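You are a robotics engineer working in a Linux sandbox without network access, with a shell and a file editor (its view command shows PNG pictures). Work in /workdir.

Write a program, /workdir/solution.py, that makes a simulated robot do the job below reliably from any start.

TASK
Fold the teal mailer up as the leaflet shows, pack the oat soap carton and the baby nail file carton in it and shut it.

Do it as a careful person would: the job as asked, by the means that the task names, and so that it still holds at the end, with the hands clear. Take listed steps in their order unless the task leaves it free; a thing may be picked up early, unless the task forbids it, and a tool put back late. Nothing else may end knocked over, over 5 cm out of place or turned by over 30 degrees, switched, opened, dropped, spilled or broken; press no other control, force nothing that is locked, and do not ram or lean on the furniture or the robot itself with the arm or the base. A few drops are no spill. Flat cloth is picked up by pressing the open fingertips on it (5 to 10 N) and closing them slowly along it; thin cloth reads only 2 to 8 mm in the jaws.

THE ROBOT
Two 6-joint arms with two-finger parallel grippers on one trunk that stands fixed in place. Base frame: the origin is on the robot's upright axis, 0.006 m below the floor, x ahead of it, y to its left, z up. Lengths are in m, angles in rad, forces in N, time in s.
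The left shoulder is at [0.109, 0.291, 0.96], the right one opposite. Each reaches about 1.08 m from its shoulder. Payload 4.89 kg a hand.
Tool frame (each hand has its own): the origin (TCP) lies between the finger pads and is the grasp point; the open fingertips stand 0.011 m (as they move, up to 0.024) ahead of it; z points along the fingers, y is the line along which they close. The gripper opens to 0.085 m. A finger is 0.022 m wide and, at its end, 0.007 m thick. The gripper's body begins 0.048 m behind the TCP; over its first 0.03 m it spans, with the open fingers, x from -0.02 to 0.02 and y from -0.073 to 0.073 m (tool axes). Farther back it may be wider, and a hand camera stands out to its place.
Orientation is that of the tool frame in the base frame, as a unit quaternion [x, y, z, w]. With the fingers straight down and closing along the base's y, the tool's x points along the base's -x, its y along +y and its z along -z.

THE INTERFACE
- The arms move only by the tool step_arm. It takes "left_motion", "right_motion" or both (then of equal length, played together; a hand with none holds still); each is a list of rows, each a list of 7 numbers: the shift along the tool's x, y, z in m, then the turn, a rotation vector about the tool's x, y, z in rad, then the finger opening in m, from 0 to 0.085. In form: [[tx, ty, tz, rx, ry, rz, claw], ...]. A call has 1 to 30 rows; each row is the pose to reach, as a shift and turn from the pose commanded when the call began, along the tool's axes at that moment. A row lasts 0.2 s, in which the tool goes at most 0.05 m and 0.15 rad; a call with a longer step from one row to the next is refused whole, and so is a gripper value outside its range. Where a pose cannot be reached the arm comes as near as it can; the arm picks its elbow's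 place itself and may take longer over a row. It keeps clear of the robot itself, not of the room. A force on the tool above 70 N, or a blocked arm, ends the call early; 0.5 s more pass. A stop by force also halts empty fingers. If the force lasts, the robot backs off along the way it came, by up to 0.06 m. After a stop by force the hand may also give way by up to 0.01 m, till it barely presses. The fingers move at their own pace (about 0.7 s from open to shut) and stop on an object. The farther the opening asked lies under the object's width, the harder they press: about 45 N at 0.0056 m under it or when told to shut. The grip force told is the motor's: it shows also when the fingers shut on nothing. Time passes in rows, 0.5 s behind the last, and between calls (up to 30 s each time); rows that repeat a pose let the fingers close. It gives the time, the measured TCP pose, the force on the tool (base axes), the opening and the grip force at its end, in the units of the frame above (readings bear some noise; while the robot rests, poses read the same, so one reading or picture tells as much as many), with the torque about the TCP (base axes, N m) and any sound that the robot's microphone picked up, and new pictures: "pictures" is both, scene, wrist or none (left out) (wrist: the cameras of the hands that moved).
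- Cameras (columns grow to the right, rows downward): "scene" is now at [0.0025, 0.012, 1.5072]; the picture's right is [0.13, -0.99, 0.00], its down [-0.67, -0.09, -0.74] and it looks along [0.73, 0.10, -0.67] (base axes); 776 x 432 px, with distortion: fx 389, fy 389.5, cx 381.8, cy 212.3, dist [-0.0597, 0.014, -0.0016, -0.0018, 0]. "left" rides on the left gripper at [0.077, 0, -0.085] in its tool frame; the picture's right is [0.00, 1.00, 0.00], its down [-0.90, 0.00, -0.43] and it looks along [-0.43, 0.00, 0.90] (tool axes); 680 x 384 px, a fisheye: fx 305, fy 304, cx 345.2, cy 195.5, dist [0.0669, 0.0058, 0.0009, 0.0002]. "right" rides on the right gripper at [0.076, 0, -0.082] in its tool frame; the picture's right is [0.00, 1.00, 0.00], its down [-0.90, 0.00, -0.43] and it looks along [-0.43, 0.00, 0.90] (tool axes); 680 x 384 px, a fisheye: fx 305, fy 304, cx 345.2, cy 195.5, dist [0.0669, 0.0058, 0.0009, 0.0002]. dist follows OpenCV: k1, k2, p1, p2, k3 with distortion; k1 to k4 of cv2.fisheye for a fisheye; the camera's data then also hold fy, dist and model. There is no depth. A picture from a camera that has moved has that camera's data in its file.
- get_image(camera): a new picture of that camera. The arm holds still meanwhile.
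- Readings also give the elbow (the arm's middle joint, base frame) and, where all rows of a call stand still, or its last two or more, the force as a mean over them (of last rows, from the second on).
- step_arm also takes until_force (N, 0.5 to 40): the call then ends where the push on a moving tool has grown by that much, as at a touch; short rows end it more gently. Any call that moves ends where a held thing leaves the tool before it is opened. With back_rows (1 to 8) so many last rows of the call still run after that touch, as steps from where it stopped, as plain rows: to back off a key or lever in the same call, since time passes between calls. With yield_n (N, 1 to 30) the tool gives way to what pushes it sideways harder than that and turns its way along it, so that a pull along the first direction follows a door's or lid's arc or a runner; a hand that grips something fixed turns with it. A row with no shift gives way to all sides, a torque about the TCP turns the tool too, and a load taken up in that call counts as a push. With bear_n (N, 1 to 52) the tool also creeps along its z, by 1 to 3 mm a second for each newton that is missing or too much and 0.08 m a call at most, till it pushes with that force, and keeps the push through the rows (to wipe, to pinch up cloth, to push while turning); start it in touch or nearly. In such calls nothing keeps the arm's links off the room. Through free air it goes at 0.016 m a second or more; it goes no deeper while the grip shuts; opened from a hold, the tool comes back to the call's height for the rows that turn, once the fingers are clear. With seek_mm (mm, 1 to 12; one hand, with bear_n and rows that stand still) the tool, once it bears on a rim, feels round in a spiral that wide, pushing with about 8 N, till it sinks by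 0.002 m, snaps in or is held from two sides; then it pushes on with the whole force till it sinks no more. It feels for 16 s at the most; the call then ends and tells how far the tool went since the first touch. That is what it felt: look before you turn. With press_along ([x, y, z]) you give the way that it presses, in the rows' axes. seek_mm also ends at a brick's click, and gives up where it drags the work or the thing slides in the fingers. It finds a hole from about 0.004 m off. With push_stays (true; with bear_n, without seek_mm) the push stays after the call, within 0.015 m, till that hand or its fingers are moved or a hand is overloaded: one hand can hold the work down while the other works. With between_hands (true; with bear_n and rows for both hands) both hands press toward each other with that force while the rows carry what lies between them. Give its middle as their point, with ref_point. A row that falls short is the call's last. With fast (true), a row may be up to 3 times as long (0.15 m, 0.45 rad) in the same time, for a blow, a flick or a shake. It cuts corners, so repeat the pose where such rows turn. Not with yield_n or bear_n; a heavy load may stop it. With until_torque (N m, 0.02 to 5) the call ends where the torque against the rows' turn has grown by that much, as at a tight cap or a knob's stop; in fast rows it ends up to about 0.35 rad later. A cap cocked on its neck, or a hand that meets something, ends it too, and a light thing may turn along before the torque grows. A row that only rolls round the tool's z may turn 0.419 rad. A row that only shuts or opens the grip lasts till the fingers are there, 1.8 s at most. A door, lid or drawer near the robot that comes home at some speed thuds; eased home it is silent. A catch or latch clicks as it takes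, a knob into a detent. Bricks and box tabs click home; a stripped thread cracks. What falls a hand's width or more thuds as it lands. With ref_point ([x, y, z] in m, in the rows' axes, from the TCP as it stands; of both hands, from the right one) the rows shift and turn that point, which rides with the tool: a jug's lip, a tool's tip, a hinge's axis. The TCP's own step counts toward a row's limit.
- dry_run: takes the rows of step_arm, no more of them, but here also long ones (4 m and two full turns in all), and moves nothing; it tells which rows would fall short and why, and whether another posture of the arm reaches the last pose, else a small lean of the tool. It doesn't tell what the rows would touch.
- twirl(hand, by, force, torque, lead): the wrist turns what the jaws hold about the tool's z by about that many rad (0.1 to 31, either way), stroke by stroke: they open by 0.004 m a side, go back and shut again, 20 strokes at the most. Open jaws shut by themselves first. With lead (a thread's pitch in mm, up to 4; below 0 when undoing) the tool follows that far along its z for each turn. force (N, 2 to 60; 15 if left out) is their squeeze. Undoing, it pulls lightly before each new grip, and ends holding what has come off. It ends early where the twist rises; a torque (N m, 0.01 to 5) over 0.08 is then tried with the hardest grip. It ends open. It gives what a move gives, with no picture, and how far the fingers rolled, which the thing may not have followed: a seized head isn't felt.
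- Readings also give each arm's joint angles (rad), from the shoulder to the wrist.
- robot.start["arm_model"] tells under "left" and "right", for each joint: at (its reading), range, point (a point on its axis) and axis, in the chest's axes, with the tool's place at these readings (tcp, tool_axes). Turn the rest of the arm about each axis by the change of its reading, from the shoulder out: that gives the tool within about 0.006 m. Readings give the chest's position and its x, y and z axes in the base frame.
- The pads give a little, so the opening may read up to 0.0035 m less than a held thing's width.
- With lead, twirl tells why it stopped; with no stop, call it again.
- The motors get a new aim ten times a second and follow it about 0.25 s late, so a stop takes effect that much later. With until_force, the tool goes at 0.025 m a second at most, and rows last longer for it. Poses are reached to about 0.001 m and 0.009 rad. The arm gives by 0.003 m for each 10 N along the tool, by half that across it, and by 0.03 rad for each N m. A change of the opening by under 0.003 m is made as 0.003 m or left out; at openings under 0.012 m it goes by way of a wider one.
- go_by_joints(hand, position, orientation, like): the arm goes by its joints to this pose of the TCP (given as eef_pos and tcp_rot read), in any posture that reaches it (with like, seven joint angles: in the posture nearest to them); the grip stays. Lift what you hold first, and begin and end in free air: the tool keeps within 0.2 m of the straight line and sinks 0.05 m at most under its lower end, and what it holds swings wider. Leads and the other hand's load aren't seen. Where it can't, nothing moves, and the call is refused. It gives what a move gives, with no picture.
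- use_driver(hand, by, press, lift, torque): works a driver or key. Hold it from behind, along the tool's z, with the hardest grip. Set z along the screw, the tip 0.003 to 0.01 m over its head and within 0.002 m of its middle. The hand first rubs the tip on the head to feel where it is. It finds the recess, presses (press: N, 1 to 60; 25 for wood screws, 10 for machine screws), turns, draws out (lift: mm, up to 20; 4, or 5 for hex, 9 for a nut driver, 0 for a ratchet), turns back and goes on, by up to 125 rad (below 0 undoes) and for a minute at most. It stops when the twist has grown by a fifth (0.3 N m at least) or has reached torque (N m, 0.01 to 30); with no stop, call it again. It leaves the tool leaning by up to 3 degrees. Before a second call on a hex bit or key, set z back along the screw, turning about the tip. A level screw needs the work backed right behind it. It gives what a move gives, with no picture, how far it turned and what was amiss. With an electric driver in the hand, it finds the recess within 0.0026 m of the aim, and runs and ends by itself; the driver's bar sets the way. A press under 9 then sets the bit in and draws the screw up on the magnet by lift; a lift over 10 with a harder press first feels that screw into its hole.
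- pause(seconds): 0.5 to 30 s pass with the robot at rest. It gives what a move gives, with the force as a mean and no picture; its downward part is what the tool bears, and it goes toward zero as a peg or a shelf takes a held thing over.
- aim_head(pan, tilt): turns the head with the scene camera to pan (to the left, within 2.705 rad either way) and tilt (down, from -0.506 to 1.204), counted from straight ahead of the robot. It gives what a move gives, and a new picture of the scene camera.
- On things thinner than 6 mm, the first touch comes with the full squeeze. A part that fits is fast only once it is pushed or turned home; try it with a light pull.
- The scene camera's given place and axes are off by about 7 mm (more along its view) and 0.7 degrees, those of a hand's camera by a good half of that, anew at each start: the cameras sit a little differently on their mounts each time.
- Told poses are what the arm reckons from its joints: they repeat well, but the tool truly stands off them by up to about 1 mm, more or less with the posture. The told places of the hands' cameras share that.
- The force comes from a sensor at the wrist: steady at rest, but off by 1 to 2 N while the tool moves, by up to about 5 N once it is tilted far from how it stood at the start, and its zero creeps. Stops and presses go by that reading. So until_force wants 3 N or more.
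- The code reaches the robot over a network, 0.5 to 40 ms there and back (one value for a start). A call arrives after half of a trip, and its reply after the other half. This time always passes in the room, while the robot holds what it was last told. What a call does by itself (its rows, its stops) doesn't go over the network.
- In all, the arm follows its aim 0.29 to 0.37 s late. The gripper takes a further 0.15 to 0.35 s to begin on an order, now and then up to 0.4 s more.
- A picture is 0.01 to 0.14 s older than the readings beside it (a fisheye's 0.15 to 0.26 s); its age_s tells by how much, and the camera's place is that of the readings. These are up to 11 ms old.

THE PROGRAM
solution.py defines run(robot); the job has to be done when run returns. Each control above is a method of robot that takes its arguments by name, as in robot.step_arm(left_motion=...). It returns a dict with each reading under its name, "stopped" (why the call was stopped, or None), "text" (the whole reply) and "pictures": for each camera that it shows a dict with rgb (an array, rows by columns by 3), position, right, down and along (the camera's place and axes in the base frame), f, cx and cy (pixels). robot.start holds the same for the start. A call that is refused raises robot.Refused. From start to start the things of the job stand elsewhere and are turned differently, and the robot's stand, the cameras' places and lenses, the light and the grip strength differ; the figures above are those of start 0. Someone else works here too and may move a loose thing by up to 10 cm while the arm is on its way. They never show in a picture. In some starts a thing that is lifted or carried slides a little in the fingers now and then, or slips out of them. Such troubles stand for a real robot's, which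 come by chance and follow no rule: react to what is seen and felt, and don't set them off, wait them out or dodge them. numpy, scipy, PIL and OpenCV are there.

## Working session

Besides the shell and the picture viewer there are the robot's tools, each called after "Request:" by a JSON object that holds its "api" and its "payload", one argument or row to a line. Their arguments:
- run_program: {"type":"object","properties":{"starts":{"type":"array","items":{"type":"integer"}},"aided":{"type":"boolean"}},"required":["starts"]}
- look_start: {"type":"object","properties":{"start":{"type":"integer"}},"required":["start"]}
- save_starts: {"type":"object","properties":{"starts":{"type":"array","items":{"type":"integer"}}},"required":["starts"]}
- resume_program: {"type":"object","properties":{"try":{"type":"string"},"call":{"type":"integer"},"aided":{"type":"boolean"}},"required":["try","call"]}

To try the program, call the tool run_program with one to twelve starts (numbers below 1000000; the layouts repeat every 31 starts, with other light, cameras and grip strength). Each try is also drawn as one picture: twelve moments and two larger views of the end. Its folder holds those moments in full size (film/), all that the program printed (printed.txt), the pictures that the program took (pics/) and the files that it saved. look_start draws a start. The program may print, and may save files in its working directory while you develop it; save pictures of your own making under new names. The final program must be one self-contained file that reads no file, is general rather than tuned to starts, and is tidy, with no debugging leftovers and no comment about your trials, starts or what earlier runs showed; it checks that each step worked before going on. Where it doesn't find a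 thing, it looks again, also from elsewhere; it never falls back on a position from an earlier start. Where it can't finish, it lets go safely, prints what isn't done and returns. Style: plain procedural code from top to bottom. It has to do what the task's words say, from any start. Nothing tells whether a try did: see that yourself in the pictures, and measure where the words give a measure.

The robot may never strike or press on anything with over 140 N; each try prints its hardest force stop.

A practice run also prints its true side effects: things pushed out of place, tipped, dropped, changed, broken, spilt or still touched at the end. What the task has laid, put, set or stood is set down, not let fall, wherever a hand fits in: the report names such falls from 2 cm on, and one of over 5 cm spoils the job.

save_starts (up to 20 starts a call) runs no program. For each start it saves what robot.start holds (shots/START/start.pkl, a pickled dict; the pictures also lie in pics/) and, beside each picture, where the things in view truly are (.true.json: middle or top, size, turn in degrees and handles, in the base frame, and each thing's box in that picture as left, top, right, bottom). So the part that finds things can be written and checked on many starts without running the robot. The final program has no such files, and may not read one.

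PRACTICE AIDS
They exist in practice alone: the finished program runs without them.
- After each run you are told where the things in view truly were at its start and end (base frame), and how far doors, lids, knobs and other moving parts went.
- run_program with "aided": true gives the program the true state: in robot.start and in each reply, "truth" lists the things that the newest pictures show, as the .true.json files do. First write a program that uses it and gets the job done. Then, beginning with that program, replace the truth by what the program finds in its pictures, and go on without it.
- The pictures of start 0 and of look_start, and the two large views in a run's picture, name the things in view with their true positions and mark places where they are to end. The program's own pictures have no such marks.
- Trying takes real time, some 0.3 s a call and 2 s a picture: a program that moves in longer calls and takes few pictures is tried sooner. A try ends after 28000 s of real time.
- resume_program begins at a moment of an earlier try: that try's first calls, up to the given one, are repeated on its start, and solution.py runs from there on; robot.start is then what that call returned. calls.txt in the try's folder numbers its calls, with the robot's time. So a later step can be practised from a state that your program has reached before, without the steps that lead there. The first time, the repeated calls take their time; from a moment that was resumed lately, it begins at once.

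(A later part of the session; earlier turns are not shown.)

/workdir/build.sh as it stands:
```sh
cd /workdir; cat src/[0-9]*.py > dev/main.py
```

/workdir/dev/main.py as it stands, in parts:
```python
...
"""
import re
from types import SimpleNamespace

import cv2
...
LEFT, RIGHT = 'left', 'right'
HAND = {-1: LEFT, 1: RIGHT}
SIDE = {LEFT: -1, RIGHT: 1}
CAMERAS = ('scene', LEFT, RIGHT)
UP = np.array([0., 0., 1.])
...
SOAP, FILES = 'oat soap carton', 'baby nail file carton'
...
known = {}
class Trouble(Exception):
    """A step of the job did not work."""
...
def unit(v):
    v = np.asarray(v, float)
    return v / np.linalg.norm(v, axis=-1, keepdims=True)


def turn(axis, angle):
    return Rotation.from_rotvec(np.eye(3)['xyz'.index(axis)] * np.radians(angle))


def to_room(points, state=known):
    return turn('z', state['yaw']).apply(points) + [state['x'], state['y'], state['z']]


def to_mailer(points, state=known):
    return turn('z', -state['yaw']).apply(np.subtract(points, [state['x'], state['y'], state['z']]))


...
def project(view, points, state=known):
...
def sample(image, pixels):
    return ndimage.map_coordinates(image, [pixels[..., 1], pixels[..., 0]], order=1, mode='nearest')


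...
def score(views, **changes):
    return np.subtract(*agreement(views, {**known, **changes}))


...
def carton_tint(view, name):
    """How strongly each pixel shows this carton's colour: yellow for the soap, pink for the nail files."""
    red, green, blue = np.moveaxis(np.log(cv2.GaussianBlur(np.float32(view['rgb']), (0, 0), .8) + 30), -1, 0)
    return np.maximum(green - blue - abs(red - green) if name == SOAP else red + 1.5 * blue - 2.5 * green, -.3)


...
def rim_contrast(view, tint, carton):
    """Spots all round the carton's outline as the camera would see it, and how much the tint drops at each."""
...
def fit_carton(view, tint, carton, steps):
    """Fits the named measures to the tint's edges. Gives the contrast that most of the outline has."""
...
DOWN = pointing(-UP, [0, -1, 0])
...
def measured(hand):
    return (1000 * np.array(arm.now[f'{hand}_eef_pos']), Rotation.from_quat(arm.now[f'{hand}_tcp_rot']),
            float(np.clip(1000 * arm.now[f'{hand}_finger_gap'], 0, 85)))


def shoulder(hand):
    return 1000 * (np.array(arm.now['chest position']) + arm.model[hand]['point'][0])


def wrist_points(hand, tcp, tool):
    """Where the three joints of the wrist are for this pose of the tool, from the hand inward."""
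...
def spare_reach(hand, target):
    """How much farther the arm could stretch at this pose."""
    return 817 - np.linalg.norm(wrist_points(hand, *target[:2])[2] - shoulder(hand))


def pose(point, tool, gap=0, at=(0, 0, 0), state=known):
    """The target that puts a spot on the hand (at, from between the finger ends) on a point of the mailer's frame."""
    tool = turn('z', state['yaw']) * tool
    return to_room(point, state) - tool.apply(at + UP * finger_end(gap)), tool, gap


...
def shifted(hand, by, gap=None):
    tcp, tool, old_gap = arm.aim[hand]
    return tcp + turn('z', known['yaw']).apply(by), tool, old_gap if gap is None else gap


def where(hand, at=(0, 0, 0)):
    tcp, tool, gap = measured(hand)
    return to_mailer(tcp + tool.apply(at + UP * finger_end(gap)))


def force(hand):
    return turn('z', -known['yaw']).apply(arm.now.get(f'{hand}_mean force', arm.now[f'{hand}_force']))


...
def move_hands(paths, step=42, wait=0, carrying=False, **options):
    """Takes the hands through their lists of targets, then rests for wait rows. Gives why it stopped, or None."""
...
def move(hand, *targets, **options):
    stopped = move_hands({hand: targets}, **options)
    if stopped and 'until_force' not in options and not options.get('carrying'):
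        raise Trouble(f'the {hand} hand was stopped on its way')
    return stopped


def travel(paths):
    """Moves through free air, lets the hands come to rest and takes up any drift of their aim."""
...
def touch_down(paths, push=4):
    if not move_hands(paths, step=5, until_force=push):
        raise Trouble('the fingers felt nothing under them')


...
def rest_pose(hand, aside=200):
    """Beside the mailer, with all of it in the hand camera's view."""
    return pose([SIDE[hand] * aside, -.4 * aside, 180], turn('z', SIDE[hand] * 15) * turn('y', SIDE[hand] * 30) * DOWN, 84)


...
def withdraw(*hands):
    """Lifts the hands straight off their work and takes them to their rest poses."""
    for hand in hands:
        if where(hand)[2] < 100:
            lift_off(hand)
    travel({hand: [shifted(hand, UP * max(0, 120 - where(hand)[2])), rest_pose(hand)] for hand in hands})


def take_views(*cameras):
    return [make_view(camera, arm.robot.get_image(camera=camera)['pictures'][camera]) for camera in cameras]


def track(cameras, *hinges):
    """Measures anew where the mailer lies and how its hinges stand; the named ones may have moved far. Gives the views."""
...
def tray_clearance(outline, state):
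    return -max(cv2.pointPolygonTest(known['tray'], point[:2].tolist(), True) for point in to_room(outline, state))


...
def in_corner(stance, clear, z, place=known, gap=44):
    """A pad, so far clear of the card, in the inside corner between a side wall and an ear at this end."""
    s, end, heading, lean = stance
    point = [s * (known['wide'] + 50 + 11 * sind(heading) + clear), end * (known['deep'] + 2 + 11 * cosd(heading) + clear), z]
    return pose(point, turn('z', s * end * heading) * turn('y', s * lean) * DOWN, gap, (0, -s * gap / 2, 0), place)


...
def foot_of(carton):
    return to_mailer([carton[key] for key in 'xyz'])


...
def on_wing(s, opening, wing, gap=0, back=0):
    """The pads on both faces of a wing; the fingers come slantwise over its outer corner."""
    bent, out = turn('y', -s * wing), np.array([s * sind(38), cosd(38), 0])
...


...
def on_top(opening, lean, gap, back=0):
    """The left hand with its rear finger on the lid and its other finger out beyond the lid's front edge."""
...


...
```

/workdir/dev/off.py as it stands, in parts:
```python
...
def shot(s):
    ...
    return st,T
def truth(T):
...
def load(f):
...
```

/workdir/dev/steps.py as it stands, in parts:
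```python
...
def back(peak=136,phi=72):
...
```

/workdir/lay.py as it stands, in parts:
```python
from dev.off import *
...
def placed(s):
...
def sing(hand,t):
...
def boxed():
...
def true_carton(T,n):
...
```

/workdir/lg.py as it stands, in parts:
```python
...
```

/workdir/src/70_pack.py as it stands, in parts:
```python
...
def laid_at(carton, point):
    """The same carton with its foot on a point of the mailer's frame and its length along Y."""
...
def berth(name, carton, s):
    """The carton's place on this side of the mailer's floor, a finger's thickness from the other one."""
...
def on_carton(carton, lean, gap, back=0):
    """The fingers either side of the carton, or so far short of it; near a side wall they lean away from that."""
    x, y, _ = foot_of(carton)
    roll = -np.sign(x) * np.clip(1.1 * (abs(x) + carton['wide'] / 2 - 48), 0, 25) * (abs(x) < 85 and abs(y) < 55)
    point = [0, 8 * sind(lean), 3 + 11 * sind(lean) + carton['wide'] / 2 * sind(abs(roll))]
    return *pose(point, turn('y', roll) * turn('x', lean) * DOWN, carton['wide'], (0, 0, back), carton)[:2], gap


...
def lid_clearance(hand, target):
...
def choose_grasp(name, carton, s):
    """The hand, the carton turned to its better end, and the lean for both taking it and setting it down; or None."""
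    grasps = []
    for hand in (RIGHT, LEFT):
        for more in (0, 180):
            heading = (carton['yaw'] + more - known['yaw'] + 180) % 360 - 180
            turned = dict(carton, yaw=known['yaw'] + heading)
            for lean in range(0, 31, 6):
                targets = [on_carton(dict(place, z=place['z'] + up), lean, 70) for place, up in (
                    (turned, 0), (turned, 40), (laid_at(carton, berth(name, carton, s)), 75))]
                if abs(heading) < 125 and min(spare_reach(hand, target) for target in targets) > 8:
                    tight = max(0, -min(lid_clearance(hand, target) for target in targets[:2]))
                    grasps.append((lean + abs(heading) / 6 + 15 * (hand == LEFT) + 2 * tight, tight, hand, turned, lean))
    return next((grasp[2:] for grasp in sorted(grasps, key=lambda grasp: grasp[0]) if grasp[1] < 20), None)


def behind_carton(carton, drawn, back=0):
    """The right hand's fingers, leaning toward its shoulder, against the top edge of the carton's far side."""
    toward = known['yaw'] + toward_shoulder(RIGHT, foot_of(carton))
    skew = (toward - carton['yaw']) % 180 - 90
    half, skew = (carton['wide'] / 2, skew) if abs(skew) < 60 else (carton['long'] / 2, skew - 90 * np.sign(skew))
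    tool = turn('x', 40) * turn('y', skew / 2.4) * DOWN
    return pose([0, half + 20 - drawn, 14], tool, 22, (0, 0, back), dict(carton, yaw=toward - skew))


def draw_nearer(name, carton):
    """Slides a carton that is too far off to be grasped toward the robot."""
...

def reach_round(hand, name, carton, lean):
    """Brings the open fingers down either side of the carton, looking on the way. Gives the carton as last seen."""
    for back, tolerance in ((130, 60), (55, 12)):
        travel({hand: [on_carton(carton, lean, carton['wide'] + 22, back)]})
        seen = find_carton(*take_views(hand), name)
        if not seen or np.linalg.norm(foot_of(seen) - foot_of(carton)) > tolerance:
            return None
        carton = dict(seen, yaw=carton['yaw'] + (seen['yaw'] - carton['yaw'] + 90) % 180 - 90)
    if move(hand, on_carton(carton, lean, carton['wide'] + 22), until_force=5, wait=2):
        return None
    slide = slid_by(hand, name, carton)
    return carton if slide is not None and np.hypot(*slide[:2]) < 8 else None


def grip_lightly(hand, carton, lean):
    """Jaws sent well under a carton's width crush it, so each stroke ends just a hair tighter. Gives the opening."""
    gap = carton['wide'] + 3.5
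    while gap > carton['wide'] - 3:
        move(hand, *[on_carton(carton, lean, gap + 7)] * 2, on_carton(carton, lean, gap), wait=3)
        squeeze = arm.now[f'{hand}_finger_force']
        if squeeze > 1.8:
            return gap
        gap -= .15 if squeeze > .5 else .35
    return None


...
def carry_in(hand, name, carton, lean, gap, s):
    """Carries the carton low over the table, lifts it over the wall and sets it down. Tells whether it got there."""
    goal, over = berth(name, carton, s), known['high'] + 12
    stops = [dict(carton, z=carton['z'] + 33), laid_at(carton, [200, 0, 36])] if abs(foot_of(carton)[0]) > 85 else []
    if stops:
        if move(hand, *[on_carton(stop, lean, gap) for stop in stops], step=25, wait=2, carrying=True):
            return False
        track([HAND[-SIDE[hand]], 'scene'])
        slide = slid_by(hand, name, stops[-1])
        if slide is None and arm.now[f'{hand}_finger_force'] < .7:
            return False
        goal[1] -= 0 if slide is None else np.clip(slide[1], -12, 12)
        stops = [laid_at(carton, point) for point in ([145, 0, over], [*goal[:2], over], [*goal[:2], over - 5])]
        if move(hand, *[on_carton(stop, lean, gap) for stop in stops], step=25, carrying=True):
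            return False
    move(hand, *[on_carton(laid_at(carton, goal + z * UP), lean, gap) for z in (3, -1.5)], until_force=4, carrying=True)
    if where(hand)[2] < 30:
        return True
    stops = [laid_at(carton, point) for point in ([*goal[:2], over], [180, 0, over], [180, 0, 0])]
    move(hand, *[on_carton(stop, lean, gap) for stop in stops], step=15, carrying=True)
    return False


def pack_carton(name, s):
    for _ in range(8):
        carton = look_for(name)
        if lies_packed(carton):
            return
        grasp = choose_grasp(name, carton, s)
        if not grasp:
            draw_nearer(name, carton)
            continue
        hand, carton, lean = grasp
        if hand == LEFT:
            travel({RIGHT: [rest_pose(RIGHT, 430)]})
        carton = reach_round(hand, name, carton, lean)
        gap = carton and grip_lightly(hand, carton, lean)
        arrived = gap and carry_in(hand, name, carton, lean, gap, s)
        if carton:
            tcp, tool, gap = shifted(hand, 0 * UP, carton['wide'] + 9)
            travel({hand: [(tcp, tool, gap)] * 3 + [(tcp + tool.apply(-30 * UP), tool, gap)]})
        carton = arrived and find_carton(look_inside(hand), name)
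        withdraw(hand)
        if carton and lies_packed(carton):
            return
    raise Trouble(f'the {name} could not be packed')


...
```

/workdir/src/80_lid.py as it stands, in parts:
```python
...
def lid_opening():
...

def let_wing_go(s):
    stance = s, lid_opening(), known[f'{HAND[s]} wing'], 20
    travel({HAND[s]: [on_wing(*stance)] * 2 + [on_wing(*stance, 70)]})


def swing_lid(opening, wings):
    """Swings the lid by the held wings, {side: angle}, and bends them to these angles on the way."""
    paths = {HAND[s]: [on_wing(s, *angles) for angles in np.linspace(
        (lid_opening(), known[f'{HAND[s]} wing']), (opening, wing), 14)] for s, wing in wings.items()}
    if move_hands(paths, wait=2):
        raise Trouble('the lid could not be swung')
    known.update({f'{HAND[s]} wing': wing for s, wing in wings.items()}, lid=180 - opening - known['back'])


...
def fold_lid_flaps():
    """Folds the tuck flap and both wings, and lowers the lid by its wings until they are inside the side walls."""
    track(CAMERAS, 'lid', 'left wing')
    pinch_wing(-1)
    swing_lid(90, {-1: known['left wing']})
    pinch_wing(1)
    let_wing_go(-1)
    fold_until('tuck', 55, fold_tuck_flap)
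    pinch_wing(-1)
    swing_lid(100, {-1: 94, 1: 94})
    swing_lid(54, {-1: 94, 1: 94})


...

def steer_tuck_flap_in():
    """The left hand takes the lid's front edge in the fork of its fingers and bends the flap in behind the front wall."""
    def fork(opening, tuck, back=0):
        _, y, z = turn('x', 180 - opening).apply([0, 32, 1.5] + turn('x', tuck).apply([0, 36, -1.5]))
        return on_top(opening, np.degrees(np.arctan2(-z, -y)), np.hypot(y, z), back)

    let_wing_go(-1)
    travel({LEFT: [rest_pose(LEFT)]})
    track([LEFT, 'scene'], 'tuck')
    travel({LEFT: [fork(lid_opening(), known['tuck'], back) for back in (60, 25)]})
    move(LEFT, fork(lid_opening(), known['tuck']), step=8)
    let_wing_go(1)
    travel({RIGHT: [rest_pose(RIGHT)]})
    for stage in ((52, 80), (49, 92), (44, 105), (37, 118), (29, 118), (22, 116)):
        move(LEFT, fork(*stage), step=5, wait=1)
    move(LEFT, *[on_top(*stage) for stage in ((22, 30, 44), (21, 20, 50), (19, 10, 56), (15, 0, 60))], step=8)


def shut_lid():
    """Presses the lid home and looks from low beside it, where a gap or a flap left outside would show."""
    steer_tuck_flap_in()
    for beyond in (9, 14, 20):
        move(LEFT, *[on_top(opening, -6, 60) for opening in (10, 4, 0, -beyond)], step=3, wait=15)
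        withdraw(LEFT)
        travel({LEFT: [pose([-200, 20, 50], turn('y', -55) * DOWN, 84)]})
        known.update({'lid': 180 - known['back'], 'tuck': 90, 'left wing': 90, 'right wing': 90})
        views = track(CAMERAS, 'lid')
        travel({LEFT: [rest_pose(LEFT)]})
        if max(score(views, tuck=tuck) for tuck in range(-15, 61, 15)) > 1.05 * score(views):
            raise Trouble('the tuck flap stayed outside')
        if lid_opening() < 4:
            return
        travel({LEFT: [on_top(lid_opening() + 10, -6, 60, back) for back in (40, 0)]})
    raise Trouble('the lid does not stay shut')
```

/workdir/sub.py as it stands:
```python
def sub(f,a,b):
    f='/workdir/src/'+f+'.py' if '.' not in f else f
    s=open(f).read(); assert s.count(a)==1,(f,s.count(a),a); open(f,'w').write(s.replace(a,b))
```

View /workdir/a.png

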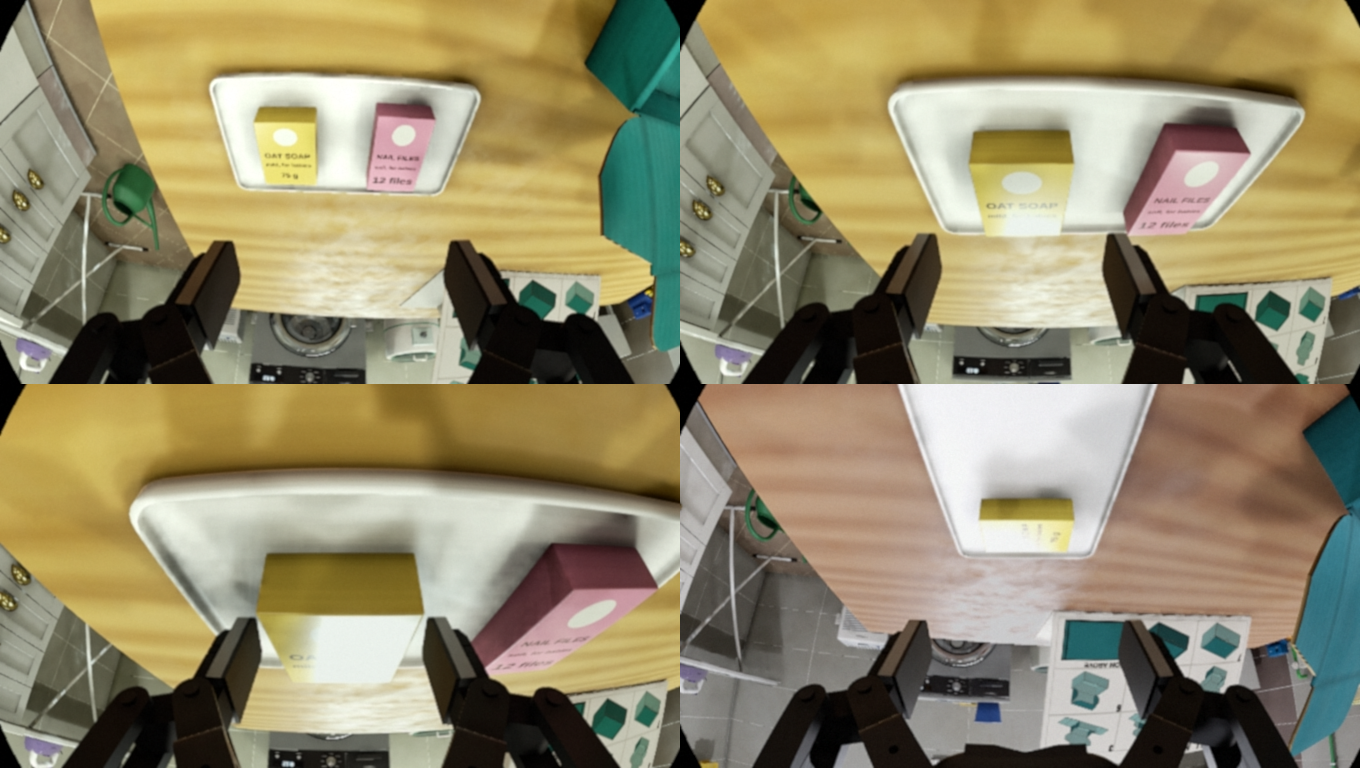

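```bash
cd /workdir && cat > t3.py <<'E'
from sub import sub
# glare
sub('35_cartons','''    """Spots all round the carton's outline as the camera would see it, and how much the tint drops at each."""''',
'''    """Spots all round the carton's outline as the camera would see it, the pixels just inside, and the tint's drop there."""''')
sub('35_cartons','''    return spots, np.subtract(*sample(tint, project(view, np.array([spots - out, spots + out]))))
''','''    inside, outside = project(view, np.array([spots - out, spots + out]))
    return spots, inside, sample(tint, inside) - sample(tint, outside)
''')
sub('35_cartons','''def fit_carton(view, tint, carton, steps):
    """Fits the named measures to the tint's edges. Gives the contrast that most of the outline has."""''','''def fit_carton(view, tint, carton, steps, glare=255):
    """Fits the named measures to the tint's edges. Gives the contrast that most of the outline has, glare aside."""''')
sub('35_cartons',"rim_contrast(view, tint, guess)[1] / .05","rim_contrast(view, tint, guess)[2] / .05")
sub('35_cartons',"-rim_contrast(view, tint, guess)[1].mean()","-rim_contrast(view, tint, guess)[2].mean()")
sub('35_cartons',"    spots, contrast = rim_contrast(view, tint, carton)\n","    spots, inside, contrast = rim_contrast(view, tint, carton)\n")
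sub('35_cartons',"np.linalg.norm(spots - eye, axis=1))\n","np.linalg.norm(spots - eye, axis=1))\n    seen &= sample(view['rgb'].min(2), inside) <= glare\n")
sub('35_cartons','''def find_carton(view, name):''','''def see_again(view, name, carton, steps):
    """A carton that should be about here, fitted anew, or None. Glare may take the colour out of its top."""
    seen = dict(carton)
    return seen if fit_carton(view, carton_tint(view, name), seen, steps, 180) > .02 else None


def find_carton(view, name):''')
sub('70_pack','''    view, = take_views(hand)
    seen = dict(carton)
    contrast = fit_carton(view, carton_tint(view, name), seen, dict(x=4, y=4, z=4))
    slide = foot_of(seen) - foot_of(carton)
    return slide if contrast > .02 and slide[2] > -carton['high'] else None
''','''    seen = see_again(*take_views(hand), name, carton, dict(x=4, y=4, z=4))
    return foot_of(seen) - foot_of(carton) if seen and seen['z'] > carton['z'] - carton['high'] else None
''')
sub('70_pack','''        seen = find_carton(*take_views(hand), name)
        if not seen or''','''        view, = take_views(hand)
        seen = find_carton(view, name) or see_again(view, name, carton, dict(x=4, y=4, yaw=6, wide=4))
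        if not seen or''')
sub('70_pack',"carton = dict(seen, yaw=carton['yaw'] + (seen['yaw'] - carton['yaw'] + 90) % 180 - 90)","carton = {**carton, **seen, 'yaw': carton['yaw'] + (seen['yaw'] - carton['yaw'] + 90) % 180 - 90}")
# cage
sub('50_place','''    touch_down({hand: [in_corner(stance, 12, -20)] for hand, stance in cage})
    table = min(where(hand, (0, -s * 22, 0))[2] for s, hand in HAND.items()) - .3
    travel({hand: [in_corner(stance, 0, table, place) for place in [known, *way, goal, goal]]
            + [in_corner(stance, 8, z, goal) for z in (table + 3, 120)] for hand, stance in cage})
''','''    table = {}
    for hand, stance in cage:
        touch_down({hand: [in_corner(stance, 12, -20)]})
        table[hand] = where(hand, (0, -SIDE[hand] * 22, 0))[2] - .3
    travel({hand: [in_corner(stance, 0, table[hand], place) for place in [known, *way, goal, goal]]
            + [in_corner(stance, 8, z, goal) for z in (table[hand] + 3, 120)] for hand, stance in cage})
''')
sub('50_place','''def corner_cost(stance):
    s, _, heading, lean = stance
    spare = min(spare_reach(HAND[s], in_corner(stance, 12, z)) for z in (0, 130))
''','''def over_corner(stance):
    return in_corner((*stance[:3], stance[3] + 14), 12, 125, gap=84)


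def corner_cost(stance):
    s, _, heading, lean = stance
    spare = min(spare_reach(HAND[s], target) for target in (in_corner(stance, 12, 0), over_corner(stance)))
''')
sub('50_place',"[in_corner((*stance[:3], max(22, stance[3])), 12, 125, gap=84)]","[over_corner(stance)]")
E
python t3.py; sh build.sh; python lg.py 053_start28 flaps | cut -c1-190 | tail -32; python lg.py 053_start5 home | cut -c1-250 | head;  python lg.py 053_start27 place walls | cut -c1-190 | head -12
```

```text
301 TRACK 0.04 M[-2.2 -1.1 0.8 0.3 0 ]
302 pinch_wing:1248 l[-108.1 80.2 124.8] F[-0.6 0 0.6] g3.1/72.6 M[-2.1 -0.1 0.8 0.3 0 ]
303 swing_lid:1266 l[-108.3 42.8 127.8] F[-0.9 0.4 4 ] g3.1/73.0 M[-0.5 4.7 0.8 2.3 0 ] soap[-34.8 4.7 15.3 3.3 0 ] file[35 7.6 13.3 2.3 0 ] lid=-1 back=91
304 pinch_wing:1246 r[153.4 42.3 180.8] F[-0.9 1.9 0.1] g64.4/0.1 
306 TRACK 0.05 M[1.5 -0.8 0.8 0.2 0 ]
307 pinch_wing:1248 r[111.1 50 125.9] F[-1.8 1.3 -0.2] g2.8/72.9 M[2.5 -1 0.8 0.2 0 ] rw=12 lw=26
308 let_wing_go:1259 l[-146.9 23.3 181.7] F[-1.1 -0.1 1.2] g19.9/0.0 M[0.9 1.3 0.8 -0.8 0 ] soap[-33.2 3.5 15.3 0.2 0 ]
309 fold_tuck_flap:1279 l[56.7 80.3 217.9] F[-0.9 0.1 0.4] g0.0/62.8 M[1 2.3 0.8 -1.8 0 ] file[36.7 3.9 13.3 -0.8 0 ]
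310 fold_tuck_flap:1280 l[56.2 12.8 151.4] F[-1.6 -0.8 3.9] g0.0/62.8 M[-1.3 6.7 0.8 -3.8 0 ] soap[-35.1 10.9 15.3 -2.8 0 ] file[34.2 7.3 13.3 -2.8 0 ] rw=8 tuck=127
311 fold_tuck_flap:1280 l[56.3 12.8 151.2] F[-1.9 -0.9 3.3] g0.0/63.1 M[-2.2 7.8 0.8 -4.8 0 ]
312 fold_tuck_flap:1281 l[-170 29.9 235.6] F[-1.6 -0.3 0.8] g64.1/0.0 M[-4.7 11.2 0.8 -7.8 0 ] soap[-38.1 17.4 15.3 -5.8 0 ] file[31.5 9.7 13.3 -6.8 0 ] rw=4 tuck=73
314 TRACK 0.10 M[-0.2 -1.5 0.8 -0.4 0 ]
315 pinch_wing:1246 l[-147.9 23.7 180.8] F[-0.8 0.2 1.2] g64.1/0.0 M[-2.2 1.5 0.8 -2.4 0 ] soap[-36.1 4.3 15.3 -0.4 0 ] rw=2
317 TRACK 0.07 M[-2 -2.5 0.8 -0.9 0 ]
318 pinch_wing:1248 l[-109.4 43.4 125.9] F[-2 -0.1 0.5] g3.1/73.7 M[-2.1 -1.5 0.8 -0.9 0 ] file[33.9 1.6 13.3 0.1 0 ]
319 swing_lid:1266 l[-80.1 38.8 130.5] F[-1.8 -0.3 1.2] g2.8/73.0 r[79.8 38.4 130.5] F[1.4 2.6 0.4] g2.8/73.1 M[-1.1 0.5 0.8 -0.9 0 ] soap[-34.1 2.4 15.3 1.1 0 ] rw=93 lw=95 lid=-11
320 swing_lid:1266 l[-79.7 -3.6 96.9] F[-1.2 -1 5.1] g3.1/73.0 r[80.1 -4.7 97.5] F[0.3 5.7 6.4] g2.8/73.3 M[-0.1 -0.5 0.8 -0.9 0 ] lid=35
== home @320 t=576 real=1071
321 let_wing_go:1259 l[-76.7 -70.7 116 ] F[-0.7 -1.1 2.9] g19.9/0.0 lw=87
322 steer_tuck_flap_in:1312 l[-200.5 -80.5 180.5] F[-1.1 -0.8 0.1] g84.3/0.1 
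325 see M[1.9 3.5 0.8 0.1 0 ]
325 TRACK 0.02 M[-0.8 -0.8 0.8 -0.4 0 ] rw 102/93
326 steer_tuck_flap_in:1314 l[-18.2 -9.7 161.2] F[-1 -0.1 -0.5] g56.3/0.0 
327 steer_tuck_flap_in:1315 l[-10 -14.3 138.6] F[-3.6 -0.9 1.9] g56.3/1.7 M[-0.8 -1.8 0.8 -0.4 0 ] soap[-33.8 -1.1 15.3 1.6 0 ] file[36.1 0.6 13.3 1.6 0 ]
328 let_wing_go:1259 r[67 -70.5 113.9] F[1.3 5 -4.3] g19.9/0.6 M[9.4 -21.7 0.8 -21.4 0 ] soap[-21.8 -9 15.3 -19.4 0 ] file[45.5 -34.3 13.3 -20.4 0 ] tuck=87 lid=30
329 steer_tuck_flap_in:1317 r[199.9 -80.4 180.3] F[-1.3 0.6 0.1] g84.3/0.1 M[19.2 -2.6 0.8 -15.4 0 ] soap[-8.9 8.1 15.3 -12.4 0 ] file[67.2 -8.1 13.3 -12.4 0 ] tuck=65 lid=39 rw=88
330 steer_tuck_flap_in:1319 l[-9.3 -15 135.3] F[-0.3 -0.7 3 ] g53.5/0.7 M[19.2 -4.6 0.8 -15.4 0 ] tuck=75
335 steer_tuck_flap_in:1319 l[-10.6 -31.1 101 ] F[-2.5 1 33.2] g42.0/24.7 M[22.1 0.5 2.8 -15.4 3 ] soap[-7 10.1 17.3 -12.4 3 ] file[71.2 -7 16.3 -12.4 3 ] front=91
336 steer_tuck_flap_in:1320 l[-9.8 -40.1 108.2] F[1.4 7.7 33.1] g62.4/12.3 M[20.2 -2.6 0.8 -15.4 0 ] soap[-7.9 9.1 15.3 -13.4 0 ] file[70.2 -8 13.3 -12.4 0 ] tuck=94 lid=65 front=84 back=87
337 shut_lid:1327 l[-9.5 -40.7 99.1] F[-2 -0.2 8.2] g60.8/3.8 STOP stopped in row 13 (left hand): the force on the tool passed its limit at 74 N (the readings are from after the stop) M[14.4
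FAILED home Trouble('the left hand was stopped on its way')

# 053_start5
== home @313 t=571 real=1051
314 let_wing_go:1259 l[-78.4 -12.8 100.9] F[-2.9 1.4 4.1] g19.9/0.0 left hand out of reach, : row 3 (row 3: joint 4 at its end (1 is at the shoulder); short by 0.024 m and 0.0 rad) lw=87 lid=35
316 let_wing_go:1259 l[-75.9 -28.5 107.6] F[-3.9 1.3 3.1] g19.9/0.4 left hand out of reach, : row 1 (row 1: joint 4 at its end (1 is at the shoulder); short by 0.018 m and 0.017 rad) 
FAILED home Trouble('a hand was stopped on its way')

# 053_start27
== place @0 t=0 real=0
1 survey:661 
3 slide_blank:748 l[-116.9 81 141.1] F[-0.3 -0.3 0.2] g85.1/0.0 r[134.2 -51.4 139.7] F[0.8 0.3 0.1] g85.1/0.0 M[4.4 0.3 -8 -0.7 0 ]
6 slide_blank:757 l[-133.9 81.9 23.1] F[-0.1 0.2 -0.1] g44.0/0.0 r[148.3 -64 27.3] F[0.9 0.8 0.1] g44.5/0.0 M[0.6 -0.2 2.8 -0.2 0 ]
7 slide_blank:758 l[-133.8 81.9 8.2] F[-0.1 -0.1 -0.3] g44.0/0.0 r[147.9 -64 12.5] F[1.3 1.4 1.5] g44.5/0.1 STOP 
8 slide_blank:760 l[-52.6 49.3 123.2] F[-0.1 0.3 -1.2] g44.0/0.0 r[129.2 -197.6 127.9] F[0.6 0.3 -0.1] g44.5/0.0 M[-8.7 -9.3 2.8 2.8 0 ]
9 slide_blank:760 l[-52.6 49.3 123.2] F[-0.3 0.2 -1.1] g44.0/0.0 r[129.2 -197.7 127.8] F[0.7 0.2 -0.1] g44.5/0.0 
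10 survey:661 l[-458.1 -52.5 307 ] F[-0.3 -0.2 -0.4] g84.0/0.1 r[385.7 -789.9 306.5] F[1 -0.5 -0.1] g84.3/0.0 
12 slide_blank:748 l[-115.6 81.1 139.9] F[-0.4 -0.2 0.2] g84.0/0.1 r[135.1 -51.5 139.3] F[0.6 0.7 0.4] g84.3/0.0 M[0.8 -0 2.9 -0.3 0 ]
15 slide_blank:757 l[-133.2 81.3 23.5] F[-0.5 0.3 -0.1] g44.0/0.2 r[148.4 -63.7 26.4] F[0.9 0.9 -0.3] g44.5/0.1 
16 slide_blank:758 l[-133.2 81.1 8.6] F[-0.4 -0.2 -0.1] g44.0/0.2 r[148.3 -64.2 12.5] F[0.9 -0.1 0.9] g44.5/0.1 STOP 
```

```bash
cd /workdir && cat >> lay.py <<'E'
def joints(hand,t):
    o,mid,i=wrist_points(hand,*t[:2]); n=unit(mid-i)*SIDE[hand]; f=np.cross(n,UP); e=i-shoulder(hand); D=np.linalg.norm(e)
    q2=np.arctan2(e@f,e[2])-np.arccos(np.clip((425**2+D*D-392**2)/(2*425*D),-1,1)); q3=np.pi-np.arccos(np.clip((425**2+392**2-D*D)/(2*425*392),-1,1))
    a=o-mid; return np.array([q2,q3,q2+q3+np.arctan2(a[2],a@f)])
E
cat > t1.py <<'E'
from lay import *
np.set_printoptions(precision=2)
for f in sorted(glob.glob('runs/053_start5/v3*.pkl'))[-6::2]:
    v,T=load(f)
    for h in (LEFT,RIGHT): print(f[-8:],h,arm.now[h+'_joint angles'],joints(h,measured(h)))
for s in range(31):
    T=placed(s); boxed(); o=[]
    for sd in (-1,1):
        o.append(HAND[sd][0])
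        for dy in (0,30,60):
            k=dict(known); known.update(zip('xyz',to_room([0,dy,0]))); t=on_wing(sd,54,94,12,70); o.append('%.2f'%joints(HAND[sd],t)[2]); known.update(k)
        o.append('s%.0f'%sing(HAND[sd],on_wing(sd,54,94,12,70)))
    print(s,'%.0f %.0f %.0f'%(known['x'],known['y'],known['yaw']),*o,'fork %.0f %.0f'%(spare_reach(LEFT,on_top(54,-17,56,60)),spare_reach(LEFT,on_top(54,-24,60,60))))
E
python t1.py
```

```text
v307.pkl left [-0.499, 0.052, 0.0, 1.904, 1.901, 1.312, -0.208] [0.06 1.9  1.91]
v307.pkl right [0.466, 0.873, 0.0, 1.166, 2.304, 0.962, -1.112] [0.88 1.16 2.31]
v310.pkl left [-0.649, 0.091, 0.0, 2.187, 2.304, 0.902, -1.548] [0.1  2.18 2.32]
v310.pkl right [0.466, 0.873, 0.0, 1.166, 2.304, 0.962, -1.112] [0.88 1.16 2.31]
v318.pkl left [-0.059, 0.958, 0.0, 2.536, 4.758, 1.778, 0.101] [0.95 2.53 4.74]
v318.pkl right [0.906, 1.141, 0.0, 1.36, 3.705, 2.269, 0.286] [1.14 1.35 3.7 ]
0 722 228 -87 l 4.47 4.39 4.32 s82 r 3.67 3.64 3.61 s45 fork 143 106
1 724 -12 -97 l 4.18 4.13 4.08 s68 r 4.05 4.02 3.99 s48 fork 69 33
2 673 176 -94 l 4.55 4.47 4.40 s85 r 3.69 3.68 3.67 s36 fork 167 130
3 715 154 -80 l 4.31 4.27 4.22 s57 r 3.96 3.92 3.87 s60 fork 166 132
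4 634 253 -85 l 4.79 4.69 4.60 s82 r 3.72 3.70 3.67 s41 fork 236 200
5 577 295 -80 l 5.02 4.90 4.79 s80 r 3.72 3.70 3.68 s42 fork 294 259
6 708 91 -92 l 4.33 4.27 4.21 s71 r 3.90 3.87 3.84 s45 fork 122 86
7 632 111 -88 l 4.48 4.43 4.37 s62 r 3.98 3.96 3.94 s44 fork 207 172
8 622 257 -80 l 4.77 4.69 4.61 s73 r 3.79 3.77 3.73 s45 fork 257 221
9 648 180 -90 l 4.63 4.54 4.47 s79 r 3.76 3.75 3.74 s38 fork 200 164
10 733 229 -88 l 4.45 4.38 4.31 s84 r 3.65 3.62 3.58 s44 fork 131 94
11 678 19 -96 l 4.31 4.25 4.19 s67 r 4.04 4.02 4.00 s44 fork 123 87
12 699 9 -96 l 4.25 4.19 4.14 s68 r 4.03 4.01 3.98 s45 fork 98 62
13 680 273 -84 l 4.62 4.54 4.46 s84 r 3.65 3.62 3.59 s44 fork 190 153
14 666 125 -83 l 4.39 4.34 4.30 s57 r 4.03 3.99 3.95 s54 fork 197 162
15 593 226 -84 l 4.81 4.72 4.64 s71 r 3.81 3.79 3.77 s41 fork 271 235
16 592 266 -76 l 4.79 4.72 4.65 s63 r 3.85 3.82 3.78 s49 fork 292 257
17 649 77 -88 l 4.36 4.31 4.26 s58 r 4.06 4.03 4.00 s49 fork 184 150
18 653 238 -86 l 4.70 4.61 4.53 s81 r 3.73 3.71 3.68 s41 fork 215 179
19 643 180 -78 l 4.46 4.42 4.37 s55 r 3.97 3.94 3.89 s54 fork 234 200
20 638 35 -100 l 4.44 4.38 4.31 s72 r 3.95 3.95 3.94 s35 fork 155 119
21 702 159 -86 l 4.41 4.35 4.29 s69 r 3.87 3.83 3.80 s49 fork 158 122
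22 733 124 -94 l 4.36 4.29 4.23 s79 r 3.80 3.77 3.74 s43 fork 106 69
23 700 122 -87 l 4.36 4.31 4.25 s65 r 3.94 3.90 3.87 s50 fork 153 117
24 624 62 -94 l 4.48 4.42 4.36 s66 r 4.00 3.99 3.98 s39 fork 189 153
25 616 152 -84 l 4.58 4.52 4.47 s60 r 3.98 3.96 3.93 s46 fork 244 209
26 719 145 -82 l 4.33 4.28 4.23 s61 r 3.95 3.90 3.86 s57 fork 155 120
27 766 118 -76 l 4.07 4.04 4.00 s49 r 3.97 3.91 3.85 s72 fork 118 85
28 710 162 -85 l 4.40 4.34 4.28 s68 r 3.88 3.84 3.80 s51 fork 155 120
29 637 200 -90 l 4.68 4.59 4.51 s81 r 3.74 3.73 3.71 s38 fork 214 178
30 666 358 -84 l 4.78 4.67 4.58 s79 r 3.46 3.43 3.39 s40 fork 205 168
```

```bash
cd /workdir && for r in 053_start10 052_start13; do sed -n '/== home/,$p' runs/$r/log.txt | sed 's/soap\[[^]]*\]//; s/file\[[^]]*\]//; s/steer_tuck_flap_in/st/' | cut -c1-170; done; cat > t1.py <<'E'
from lay import *
for s in (4,5,8,13,15,16,18,30):
    T=placed(s); boxed(); away=max(0,655-np.linalg.norm(to_mailer(shoulder(LEFT))[:2])); a=spare_reach(RIGHT,on_wing(1,100,94)); known.update(zip('xyz',to_room([0,away,0])))
    print(s,'%.0f q4 %.2f R %.0f %.0f'%(away,joints(LEFT,on_wing(-1,54,94,12,70))[2],a,spare_reach(RIGHT,on_wing(1,100,94))),'rest %.0f'%spare_reach(RIGHT,rest_pose(RIGHT)),'low %s'%joints(LEFT,pose([-200, 20, 50], turn('y', -55) * DOWN, 84)), 'tray %.0f'%tray_clearance([[97,y,0] for y in range(-100,61,20)],known))
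E
python t1.py
```

```text
== home @315 t=576 real=1090
316 let_wing_go:1259 l[-75.9 -69.6 116.9] F[-3.1 -3.1 0.4] g19.9/0.0 M[-1.4 -0.6 1.5 0.3 0. ] lw=87
317 st:1312 l[-199.8 -79.8 180.4] F[0.2 -3.7 -0.3] g84.7/0.0 M[-1.4 -0.6 1.5 -0.7 0. ]
319 TRACK 0.11 M[-1.6 -1.4 1.5 -0.3 0. ]
320 st:1314 l[-18.1 -9.3 160.4] F[0.2 -2.3 -0.4] g55.7/0.1 
321 st:1315 l[-10.8 -13.6 139.9] F[-2.3 -2.9 6.8] g55.9/1.7 M[-0.6 -1.3 1.5 0.7 0. ]
322 let_wing_go:1259 r[76.2 -71.9 114.6] F[-3.4 3.6 -1.4] g19.9/0.0 tuck=79 rw=87
323 st:1317 r[200.3 -80.2 179.8] F[0.3 -0.8 1.5] g84.0/0.0 
324 st:1319 l[-10.1 -15.7 135.2] F[-0.2 -3.1 1.5] g54.0/0.8 M[-0.5 -2.3 1.5 0.7 0. ]  tuck=87
325 st:1319 l[-10.2 -17.3 128.4] F[0.3 -2.5 2.1] g49.9/0.4 M[-0.4 -3.3 1.5 0.7 0. ] tuck=99 lid=37
326 st:1319 l[-8.9 -20.4 119.3] F[-0.6 -2.9 1.9] g43.9/1.1 M[0.7 -4.2 1.5 0.7 0. ] tuck=111 lid=42
327 st:1319 l[-9.7 -23.2 107.8] F[-2.2 -3. 2.2] g37.7/1.0 M[0.4 -1.2 1.5 0.7 0. ] tuck=120 lid=52
328 st:1319 l[-9.5 -28.1 96.5] F[-1.8 -2.4 1.4] g37.9/3.0 M[0.3 -0.2 1.5 0.7 0. ]  lid=60
329 st:1319 l[-9.7 -31.8 86.3] F[-1.4 -3.1 2.7] g37.9/3.8 M[-0.7 -0.3 1.5 0.7 0. ] tuck=117 lid=67
330 st:1320 l[-9.5 -48. 90.7] F[-0.4 -2.2 2.6] g60.0/0.2 M[-0.5 -2.3 1.5 1.7 0. ]  tuck=102 lid=74
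331 shut_lid:1327 l[-10. -48. 63.] F[0.9 -0.6 5.2] g61.2/2.0 M[-3.1 -16.6 1.5 -2.3 0. ]   lid=91 tuck=88
332 lift_off:616 l[-10. -49.5 80.8] F[0.2 -2.7 -0.8] g60.0/0.0 M[-3. -17.6 1.5 -2.3 0. ]
333 withdraw:624 l[-200. -79.5 180.3] F[0.5 -3.1 -0.4] g84.0/0.1 
334 shut_lid:1329 l[-199.5 20.3 49.9] F[-0.1 -4.3 -0.2] g84.0/0.1 
337 TRACK 0.04 M[0.2 -1.9 1.5 0.3 0. ]
338 shut_lid:1332 l[-200.1 -80.3 180. ] F[0.7 -3.7 0. ] g84.0/0.0 
== END @338 t=620 real=1180
== home @324 t=584 real=1080
325 let_wing_go:1233 l[-76.7 -70.4 116.7] F[3. -0.2 -0.1] g19.9/0.0 lw=87
326 push_lid_home:1286 l[-199.9 -80.6 180. ] F[-0.8 -0.4 0.8] g84.3/0.0 M[-0.8 0.5 1.9 -0.2 0. ]
328 TRACK 0.79 M[-1.8 0.3 1.9 -0.3 0. ] lt 90/83 li 90/96 rt 90/84 ri 90/95
329 push_lid_home:1288 l[-17.9 -9. 161.4] F[-1.6 0.4 0.1] g56.3/0.0 
330 push_lid_home:1289 l[-10.3 -13.7 139.2] F[-1.8 0.1 1.9] g56.8/0.7 
331 let_wing_go:1233 r[76.8 -71.4 114.7] F[0.3 -1. 2.3] g19.9/0.0 rw=87
332 push_lid_home:1291 r[200.2 -79.8 180.3] F[-0.6 -1. -0.4] g84.0/0.0 tuck=76
333 push_lid_home:1293 l[-9.6 -14.8 135.1] F[-0.8 0.7 1.5] g53.5/0.2 tuck=84
334 push_lid_home:1293 l[-9.7 -16.9 128.7] F[-0.1 0. 2.4] g49.6/0.7 M[-0.9 -0.8 1.9 0.7 0. ] tuck=96 lid=38
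335 push_lid_home:1293 l[-9.7 -19.6 120.2] F[0.9 -0.8 3.2] g43.7/0.8  tuck=108 lid=43
336 push_lid_home:1293 l[-9.8 -22.8 108.2] F[1.4 -1.9 3. ] g37.5/0.6 tuck=120 lid=51
337 push_lid_home:1293 l[-10. -28.4 97.8] F[-0.1 -1.7 3.4] g38.4/1.2 M[-1.9 -0.7 1.9 -0.3 0. ] lid=58
338 push_lid_home:1293 l[-10.1 -31.3 86.8] F[1.9 -0.1 3.8] g39.2/4.0 M[-1.7 1.3 1.9 -0.3 0. ] tuck=116 lid=66
339 push_lid_home:1294 l[-9.4 -48.3 88.1] F[-1.4 0.4 4.3] g60.5/0.7 M[-1.8 0.3 1.9 0.7 0. ] tuck=100 lid=78
340 push_lid_home:1296 l[-9.5 -49.1 80.8] F[-1.2 -0.3 4.2] g60.5/0.1 tuck=96 lid=84
341 push_lid_home:1296 l[-9.4 -49.3 75.2] F[-1.3 0. 5.3] g60.5/1.1 tuck=92 lid=88
342 push_lid_home:1296 l[-9.3 -49. 70.8] F[-1.6 -0.1 4.9] g60.5/1.3 lid=91 tuck=88
343 push_lid_home:1296 l[-9. -47.2 69.7] F[-0.2 2.3 10.2] g61.3/3.0 
344 push_lid_home:1296 l[-8.9 -45.2 68.1] F[2.2 4.8 14.5] g61.9/5.2 
345 push_lid_home:1297 l[-9. -45.2 68. ] F[2.2 5.1 14.4] g61.9/5.3 
346 lift_off:615 l[-9.4 -48.2 80.4] F[-0.7 -0.3 0.5] g59.9/0.0 
347 withdraw:623 l[-200.7 -79.8 179.9] F[-1.2 0.1 0.6] g84.0/0.1 
350 TRACK 0.59 M[0.6 -0.1 1.9 -0.1 0. ] lid 69/91 lt 90/83 li 90/96 rt 90/84 ri 90/95
== END @350 t=627 real=1175
4 57 q4 4.61 R 137 95 rest 197 low [0.8 1.6 1.8] tray 95
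5 123 q4 4.59 R 137 44 rest 131 low [0.7 1.6 1.8] tray 102
8 70 q4 4.58 R 141 86 rest 168 low [0.7 1.7 1.9] tray 175
13 17 q4 4.57 R 89 77 rest 175 low [0.8 1.6 1.7] tray 117
15 88 q4 4.56 R 181 116 rest 205 low [0.7 1.7 1.9] tray 168
16 101 q4 4.55 R 152 69 rest 133 low [0.7 1.8 1.9] tray 128
18 35 q4 4.60 R 136 110 rest 213 low [0.8 1.6 1.8] tray 113
30 45 q4 4.62 R 35 2 rest 119 low [0.9 1.4 1.6] tray 76
```

```bash
cd /workdir && cat > t3.py <<'E'
from sub import sub
sub('80_lid','''def let_wing_go(s):
    stance = s, lid_opening(), known[f'{HAND[s]} wing'], 20
    travel({HAND[s]: [on_wing(*stance)] * 2 + [on_wing(*stance, 70)]})
''','''def let_wing_go(s):
    """Opens just a little, and outward, so that the inner finger passes the tuck flap on its way back."""
    tcp, tool, gap = shifted(HAND[s], [3 * s, 0, 0], 14)
    travel({HAND[s]: [(tcp, tool, gap)] * 3 + [(tcp - tool.apply(70 * UP), tool, gap)]})
''')
sub('80_lid',"if move_hands(paths, wait=2):","if move_hands(paths, step=15, wait=2):")
sub('80_lid','''    swing_lid(100, {-1: 94, 1: 94})
    swing_lid(54, {-1: 94, 1: 94})
''','''    wings = {-1: 94, 1: 94}
    swing_lid(100, wings)
    swing_lid(80, wings)
    # Close to the robot the left wrist could not bend far enough to leave its wing, so the hands push the mailer off.
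    known.update(zip('xyz', to_room([0, max(0, 655 - np.hypot(*to_mailer(shoulder(LEFT))[:2])), 0])))
    swing_lid(54, wings)
''')
s=open('src/80_lid.py').read(); s=s[:s.index('def steer_tuck_flap_in')]+'''def steer_tuck_flap_in():
    """Takes the lid's front edge in the fork of the left fingers and bends the flap in behind the front wall.

    Tells whether it went freely."""
    def fork(opening, tuck, back=0):
        _, y, z = turn('x', 180 - opening).apply([0, 32, 1.5] + turn('x', tuck).apply([0, 36, -1.5]))
        return on_top(opening, np.degrees(np.arctan2(-z, -y)), np.hypot(y, z), back)

    track([LEFT, 'scene'], 'tuck')
    travel({LEFT: [fork(lid_opening(), known['tuck'] - 12, back) for back in (60, 25)]})
    move(LEFT, fork(lid_opening(), known['tuck'] - 12), step=8)
    if measured(RIGHT)[2] < 10:
        let_wing_go(1)
        travel({RIGHT: [rest_pose(RIGHT)]})
    for stage in ((52, 80), (49, 92), (44, 105), (37, 118), (29, 118), (22, 116)):
        move(LEFT, fork(*stage), step=5, wait=1)
        if force(LEFT)[2] > 20:
            return False
    move(LEFT, *[on_top(*stage) for stage in ((22, 30, 44), (21, 20, 50), (19, 10, 56), (15, 0, 60))], step=8)
    return True


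def lid_is_shut():
    """Looks from low beside the lid, where a gap or a flap left outside would show."""
    withdraw(LEFT)
    travel({LEFT: [pose([-200, 20, 50], turn('y', -55) * DOWN, 84)]})
    known.update({'lid': 180 - known['back'], 'tuck': 90, 'left wing': 90, 'right wing': 90})
    views = track(CAMERAS, 'lid')
    travel({LEFT: [rest_pose(LEFT)]})
    return lid_opening() < 5 and max(score(views, tuck=tuck) for tuck in range(-15, 61, 15)) < 1.05 * score(views)


def shut_lid():
    let_wing_go(-1)
    travel({LEFT: [rest_pose(LEFT)]})
    for beyond in (6, 10, 14):
        if lid_opening() < 30:
            travel({LEFT: [on_top(lid_opening() + 10, 0, 60, back) for back in (40, 0)]})
        if lid_opening() < 30 or steer_tuck_flap_in():
            move(LEFT, *[on_top(opening, -1, 60) for opening in (10, 4, 0, -beyond)], step=3, wait=15, until_force=25)
        if lid_is_shut():
            return
    raise Trouble('the lid is not shut with its flaps inside')


'''
open('src/80_lid.py','w').write(s)
# packing
s=open('src/70_pack.py').read(); s=s[:s.index('def behind_carton')]+s[s.index('def reach_round'):]; open('src/70_pack.py','w').write(s)
sub('70_pack','''    roll = -np.sign(x) * np.clip(1.1 * (abs(x) + carton['wide'] / 2 - 48), 0, 25) * (abs(x) < 85 and abs(y) < 55)
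''','''    roll = carton['roll']
    if abs(x) < 85 and abs(y) < 55:
        roll = -np.sign(x) * np.clip(1.1 * (abs(x) + carton['wide'] / 2 - 48), 0, 25)
''')
sub('70_pack','''    """The hand, the carton turned to its better end, and the lean for both taking it and setting it down; or None."""
    grasps = []
    for hand in (RIGHT, LEFT):
        for more in (0, 180):
            heading = (carton['yaw'] + more - known['yaw'] + 180) % 360 - 180
            turned = dict(carton, yaw=known['yaw'] + heading)
            for lean in range(0, 31, 6):
                targets = [on_carton(dict(place, z=place['z'] + up), lean, 70) for place, up in (
                    (turned, 0), (turned, 40), (laid_at(carton, berth(name, carton, s)), 75))]
                if abs(heading) < 125 and min(spare_reach(hand, target) for target in targets) > 8:
                    tight = max(0, -min(lid_clearance(hand, target) for target in targets[:2]))
                    grasps.append((lean + abs(heading) / 6 + 15 * (hand == LEFT) + 2 * tight, tight, hand, turned, lean))
    return next((grasp[2:] for grasp in sorted(grasps, key=lambda grasp: grasp[0]) if grasp[1] < 20), None)
''','''    """The hand, the carton turned to its better end and with the hand's sideways roll, and the hand's lean along it."""
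    grasps = []
    for hand, more, roll, lean in product((RIGHT, LEFT), (0, 180), (0, -7, 7, -12, 12), range(0, 37, 6)):
        heading = (carton['yaw'] + more - known['yaw'] + 180) % 360 - 180
        turned = dict(carton, yaw=known['yaw'] + heading, roll=roll)
        targets = [on_carton(dict(place, z=place['z'] + up), lean, 70) for place, up in (
            (turned, 0), (turned, 40), (laid_at(turned, berth(name, carton, s)), 75))]
        if abs(heading) < 125 and min(spare_reach(hand, target) for target in targets) > 8:
            tight = max(0, -min(lid_clearance(hand, target) for target in targets[:2]))
            if tight < 20:
                cost = lean + 10 * abs(roll) + abs(heading) / 6 + 15 * (hand == LEFT) + 2 * tight
                grasps.append((cost, hand, turned, lean))
    if not grasps:
        raise Trouble(f'the {name} is out of reach')
    return min(grasps, key=lambda grasp: grasp[0])[1:]
''')
sub('10_model',"import re\n","import re\nfrom itertools import product\n")
sub('70_pack','''def grip_lightly(''','''def draw_nearer(hand, carton, lean):
    """A hand that is rolled sideways reaches farther. It cannot hold a carton lightly, but can slide it along the tray."""
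    nearer = dict(carton, **dict(zip('xyz', to_room([45 * np.sign(carton['roll']), 0, 0], carton))))
    move(hand, *[on_carton(place, lean, carton['wide'] + 10) for place in (carton, carton, nearer)], until_force=5)


def grip_lightly(''')
sub('70_pack','''        grasp = choose_grasp(name, carton, s)
        if not grasp:
            draw_nearer(name, carton)
            continue
        hand, carton, lean = grasp
''','''        hand, carton, lean = choose_grasp(name, carton, s)
''')
sub('70_pack','''        gap = carton and grip_lightly(hand, carton, lean)
        arrived = gap and carry_in(hand, name, carton, lean, gap, s)
        if carton:
''','''        arrived = False
        if carton:
            if carton['roll']:
                draw_nearer(hand, carton, lean)
            else:
                gap = grip_lightly(hand, carton, lean)
                arrived = gap and carry_in(hand, name, carton, lean, gap, s)
''')
sub('70_pack','''    move(hand, *[on_carton(laid_at(carton, goal + z * UP), lean, gap) for z in (3, -1.5)], until_force=4, carrying=True)
''','''    stops = [laid_at(carton, goal + z * UP) for z in (3, -1.5)]
    move(hand, *[on_carton(stop, min(lean, 30), gap) for stop in stops], until_force=4, carrying=True)
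''')
E
python t3.py; sh build.sh; cat > t1.py <<'E'
from lay import *
for s in range(31):
    st,T=shot(s); known.update(truth(T))
    cages = [{hand: min(((q, q * end, heading, lean) for heading in (0, 45, 90) for lean in range(8, 45, 4)), key=corner_cost) for q, hand in HAND.items()} for end in (-1, 1)]
    cage = min(cages, key=lambda cage: sum(map(corner_cost, cage.values())))
    T=placed(s); boxed(); o=[]
    for n in (SOAP,FILES):
        if n in T: g=choose_grasp(n,true_carton(T,n),1); o.append(f"{g[0][0]} {g[2]}/{g[1]['roll']} h{g[1]['yaw']-known['yaw']:.0f}")
    print(s,[c[1:] for c in cage.values()],o)
for f in ('053_start27/v264','053_start0/v257'):
    v,T=load(f'runs/{f}.pkl'); c=true_carton(T,SOAP)
    for dx,dy in ((3,2),(0,0),(40,0),(0,60),(-70,0),(0,-100)):
        r=see_again(v,SOAP,dict(c,x=c['x']+dx,y=c['y']+dy),dict(x=4,y=4,z=4)); print(dx,dy,r and foot_of(r)-foot_of(c))
E
python t1.py
```

```text
Traceback (most recent call last):
  File "/workdir/t1.py", line 8, in <module>
    if n in T: g=choose_grasp(n,true_carton(T,n),1); o.append(f"{g[0][0]} {g[2]}/{g[1]['roll']} h{g[1]['yaw']-known['yaw']:.0f}")
                 ~~~~~~~~~~~~^^^^^^^^^^^^^^^^^^^^^^
  File "/workdir/dev/main.py", line 1125, in choose_grasp
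    raise Trouble(f'the {name} is out of reach')
main.Trouble: the oat soap carton is out of reach
```

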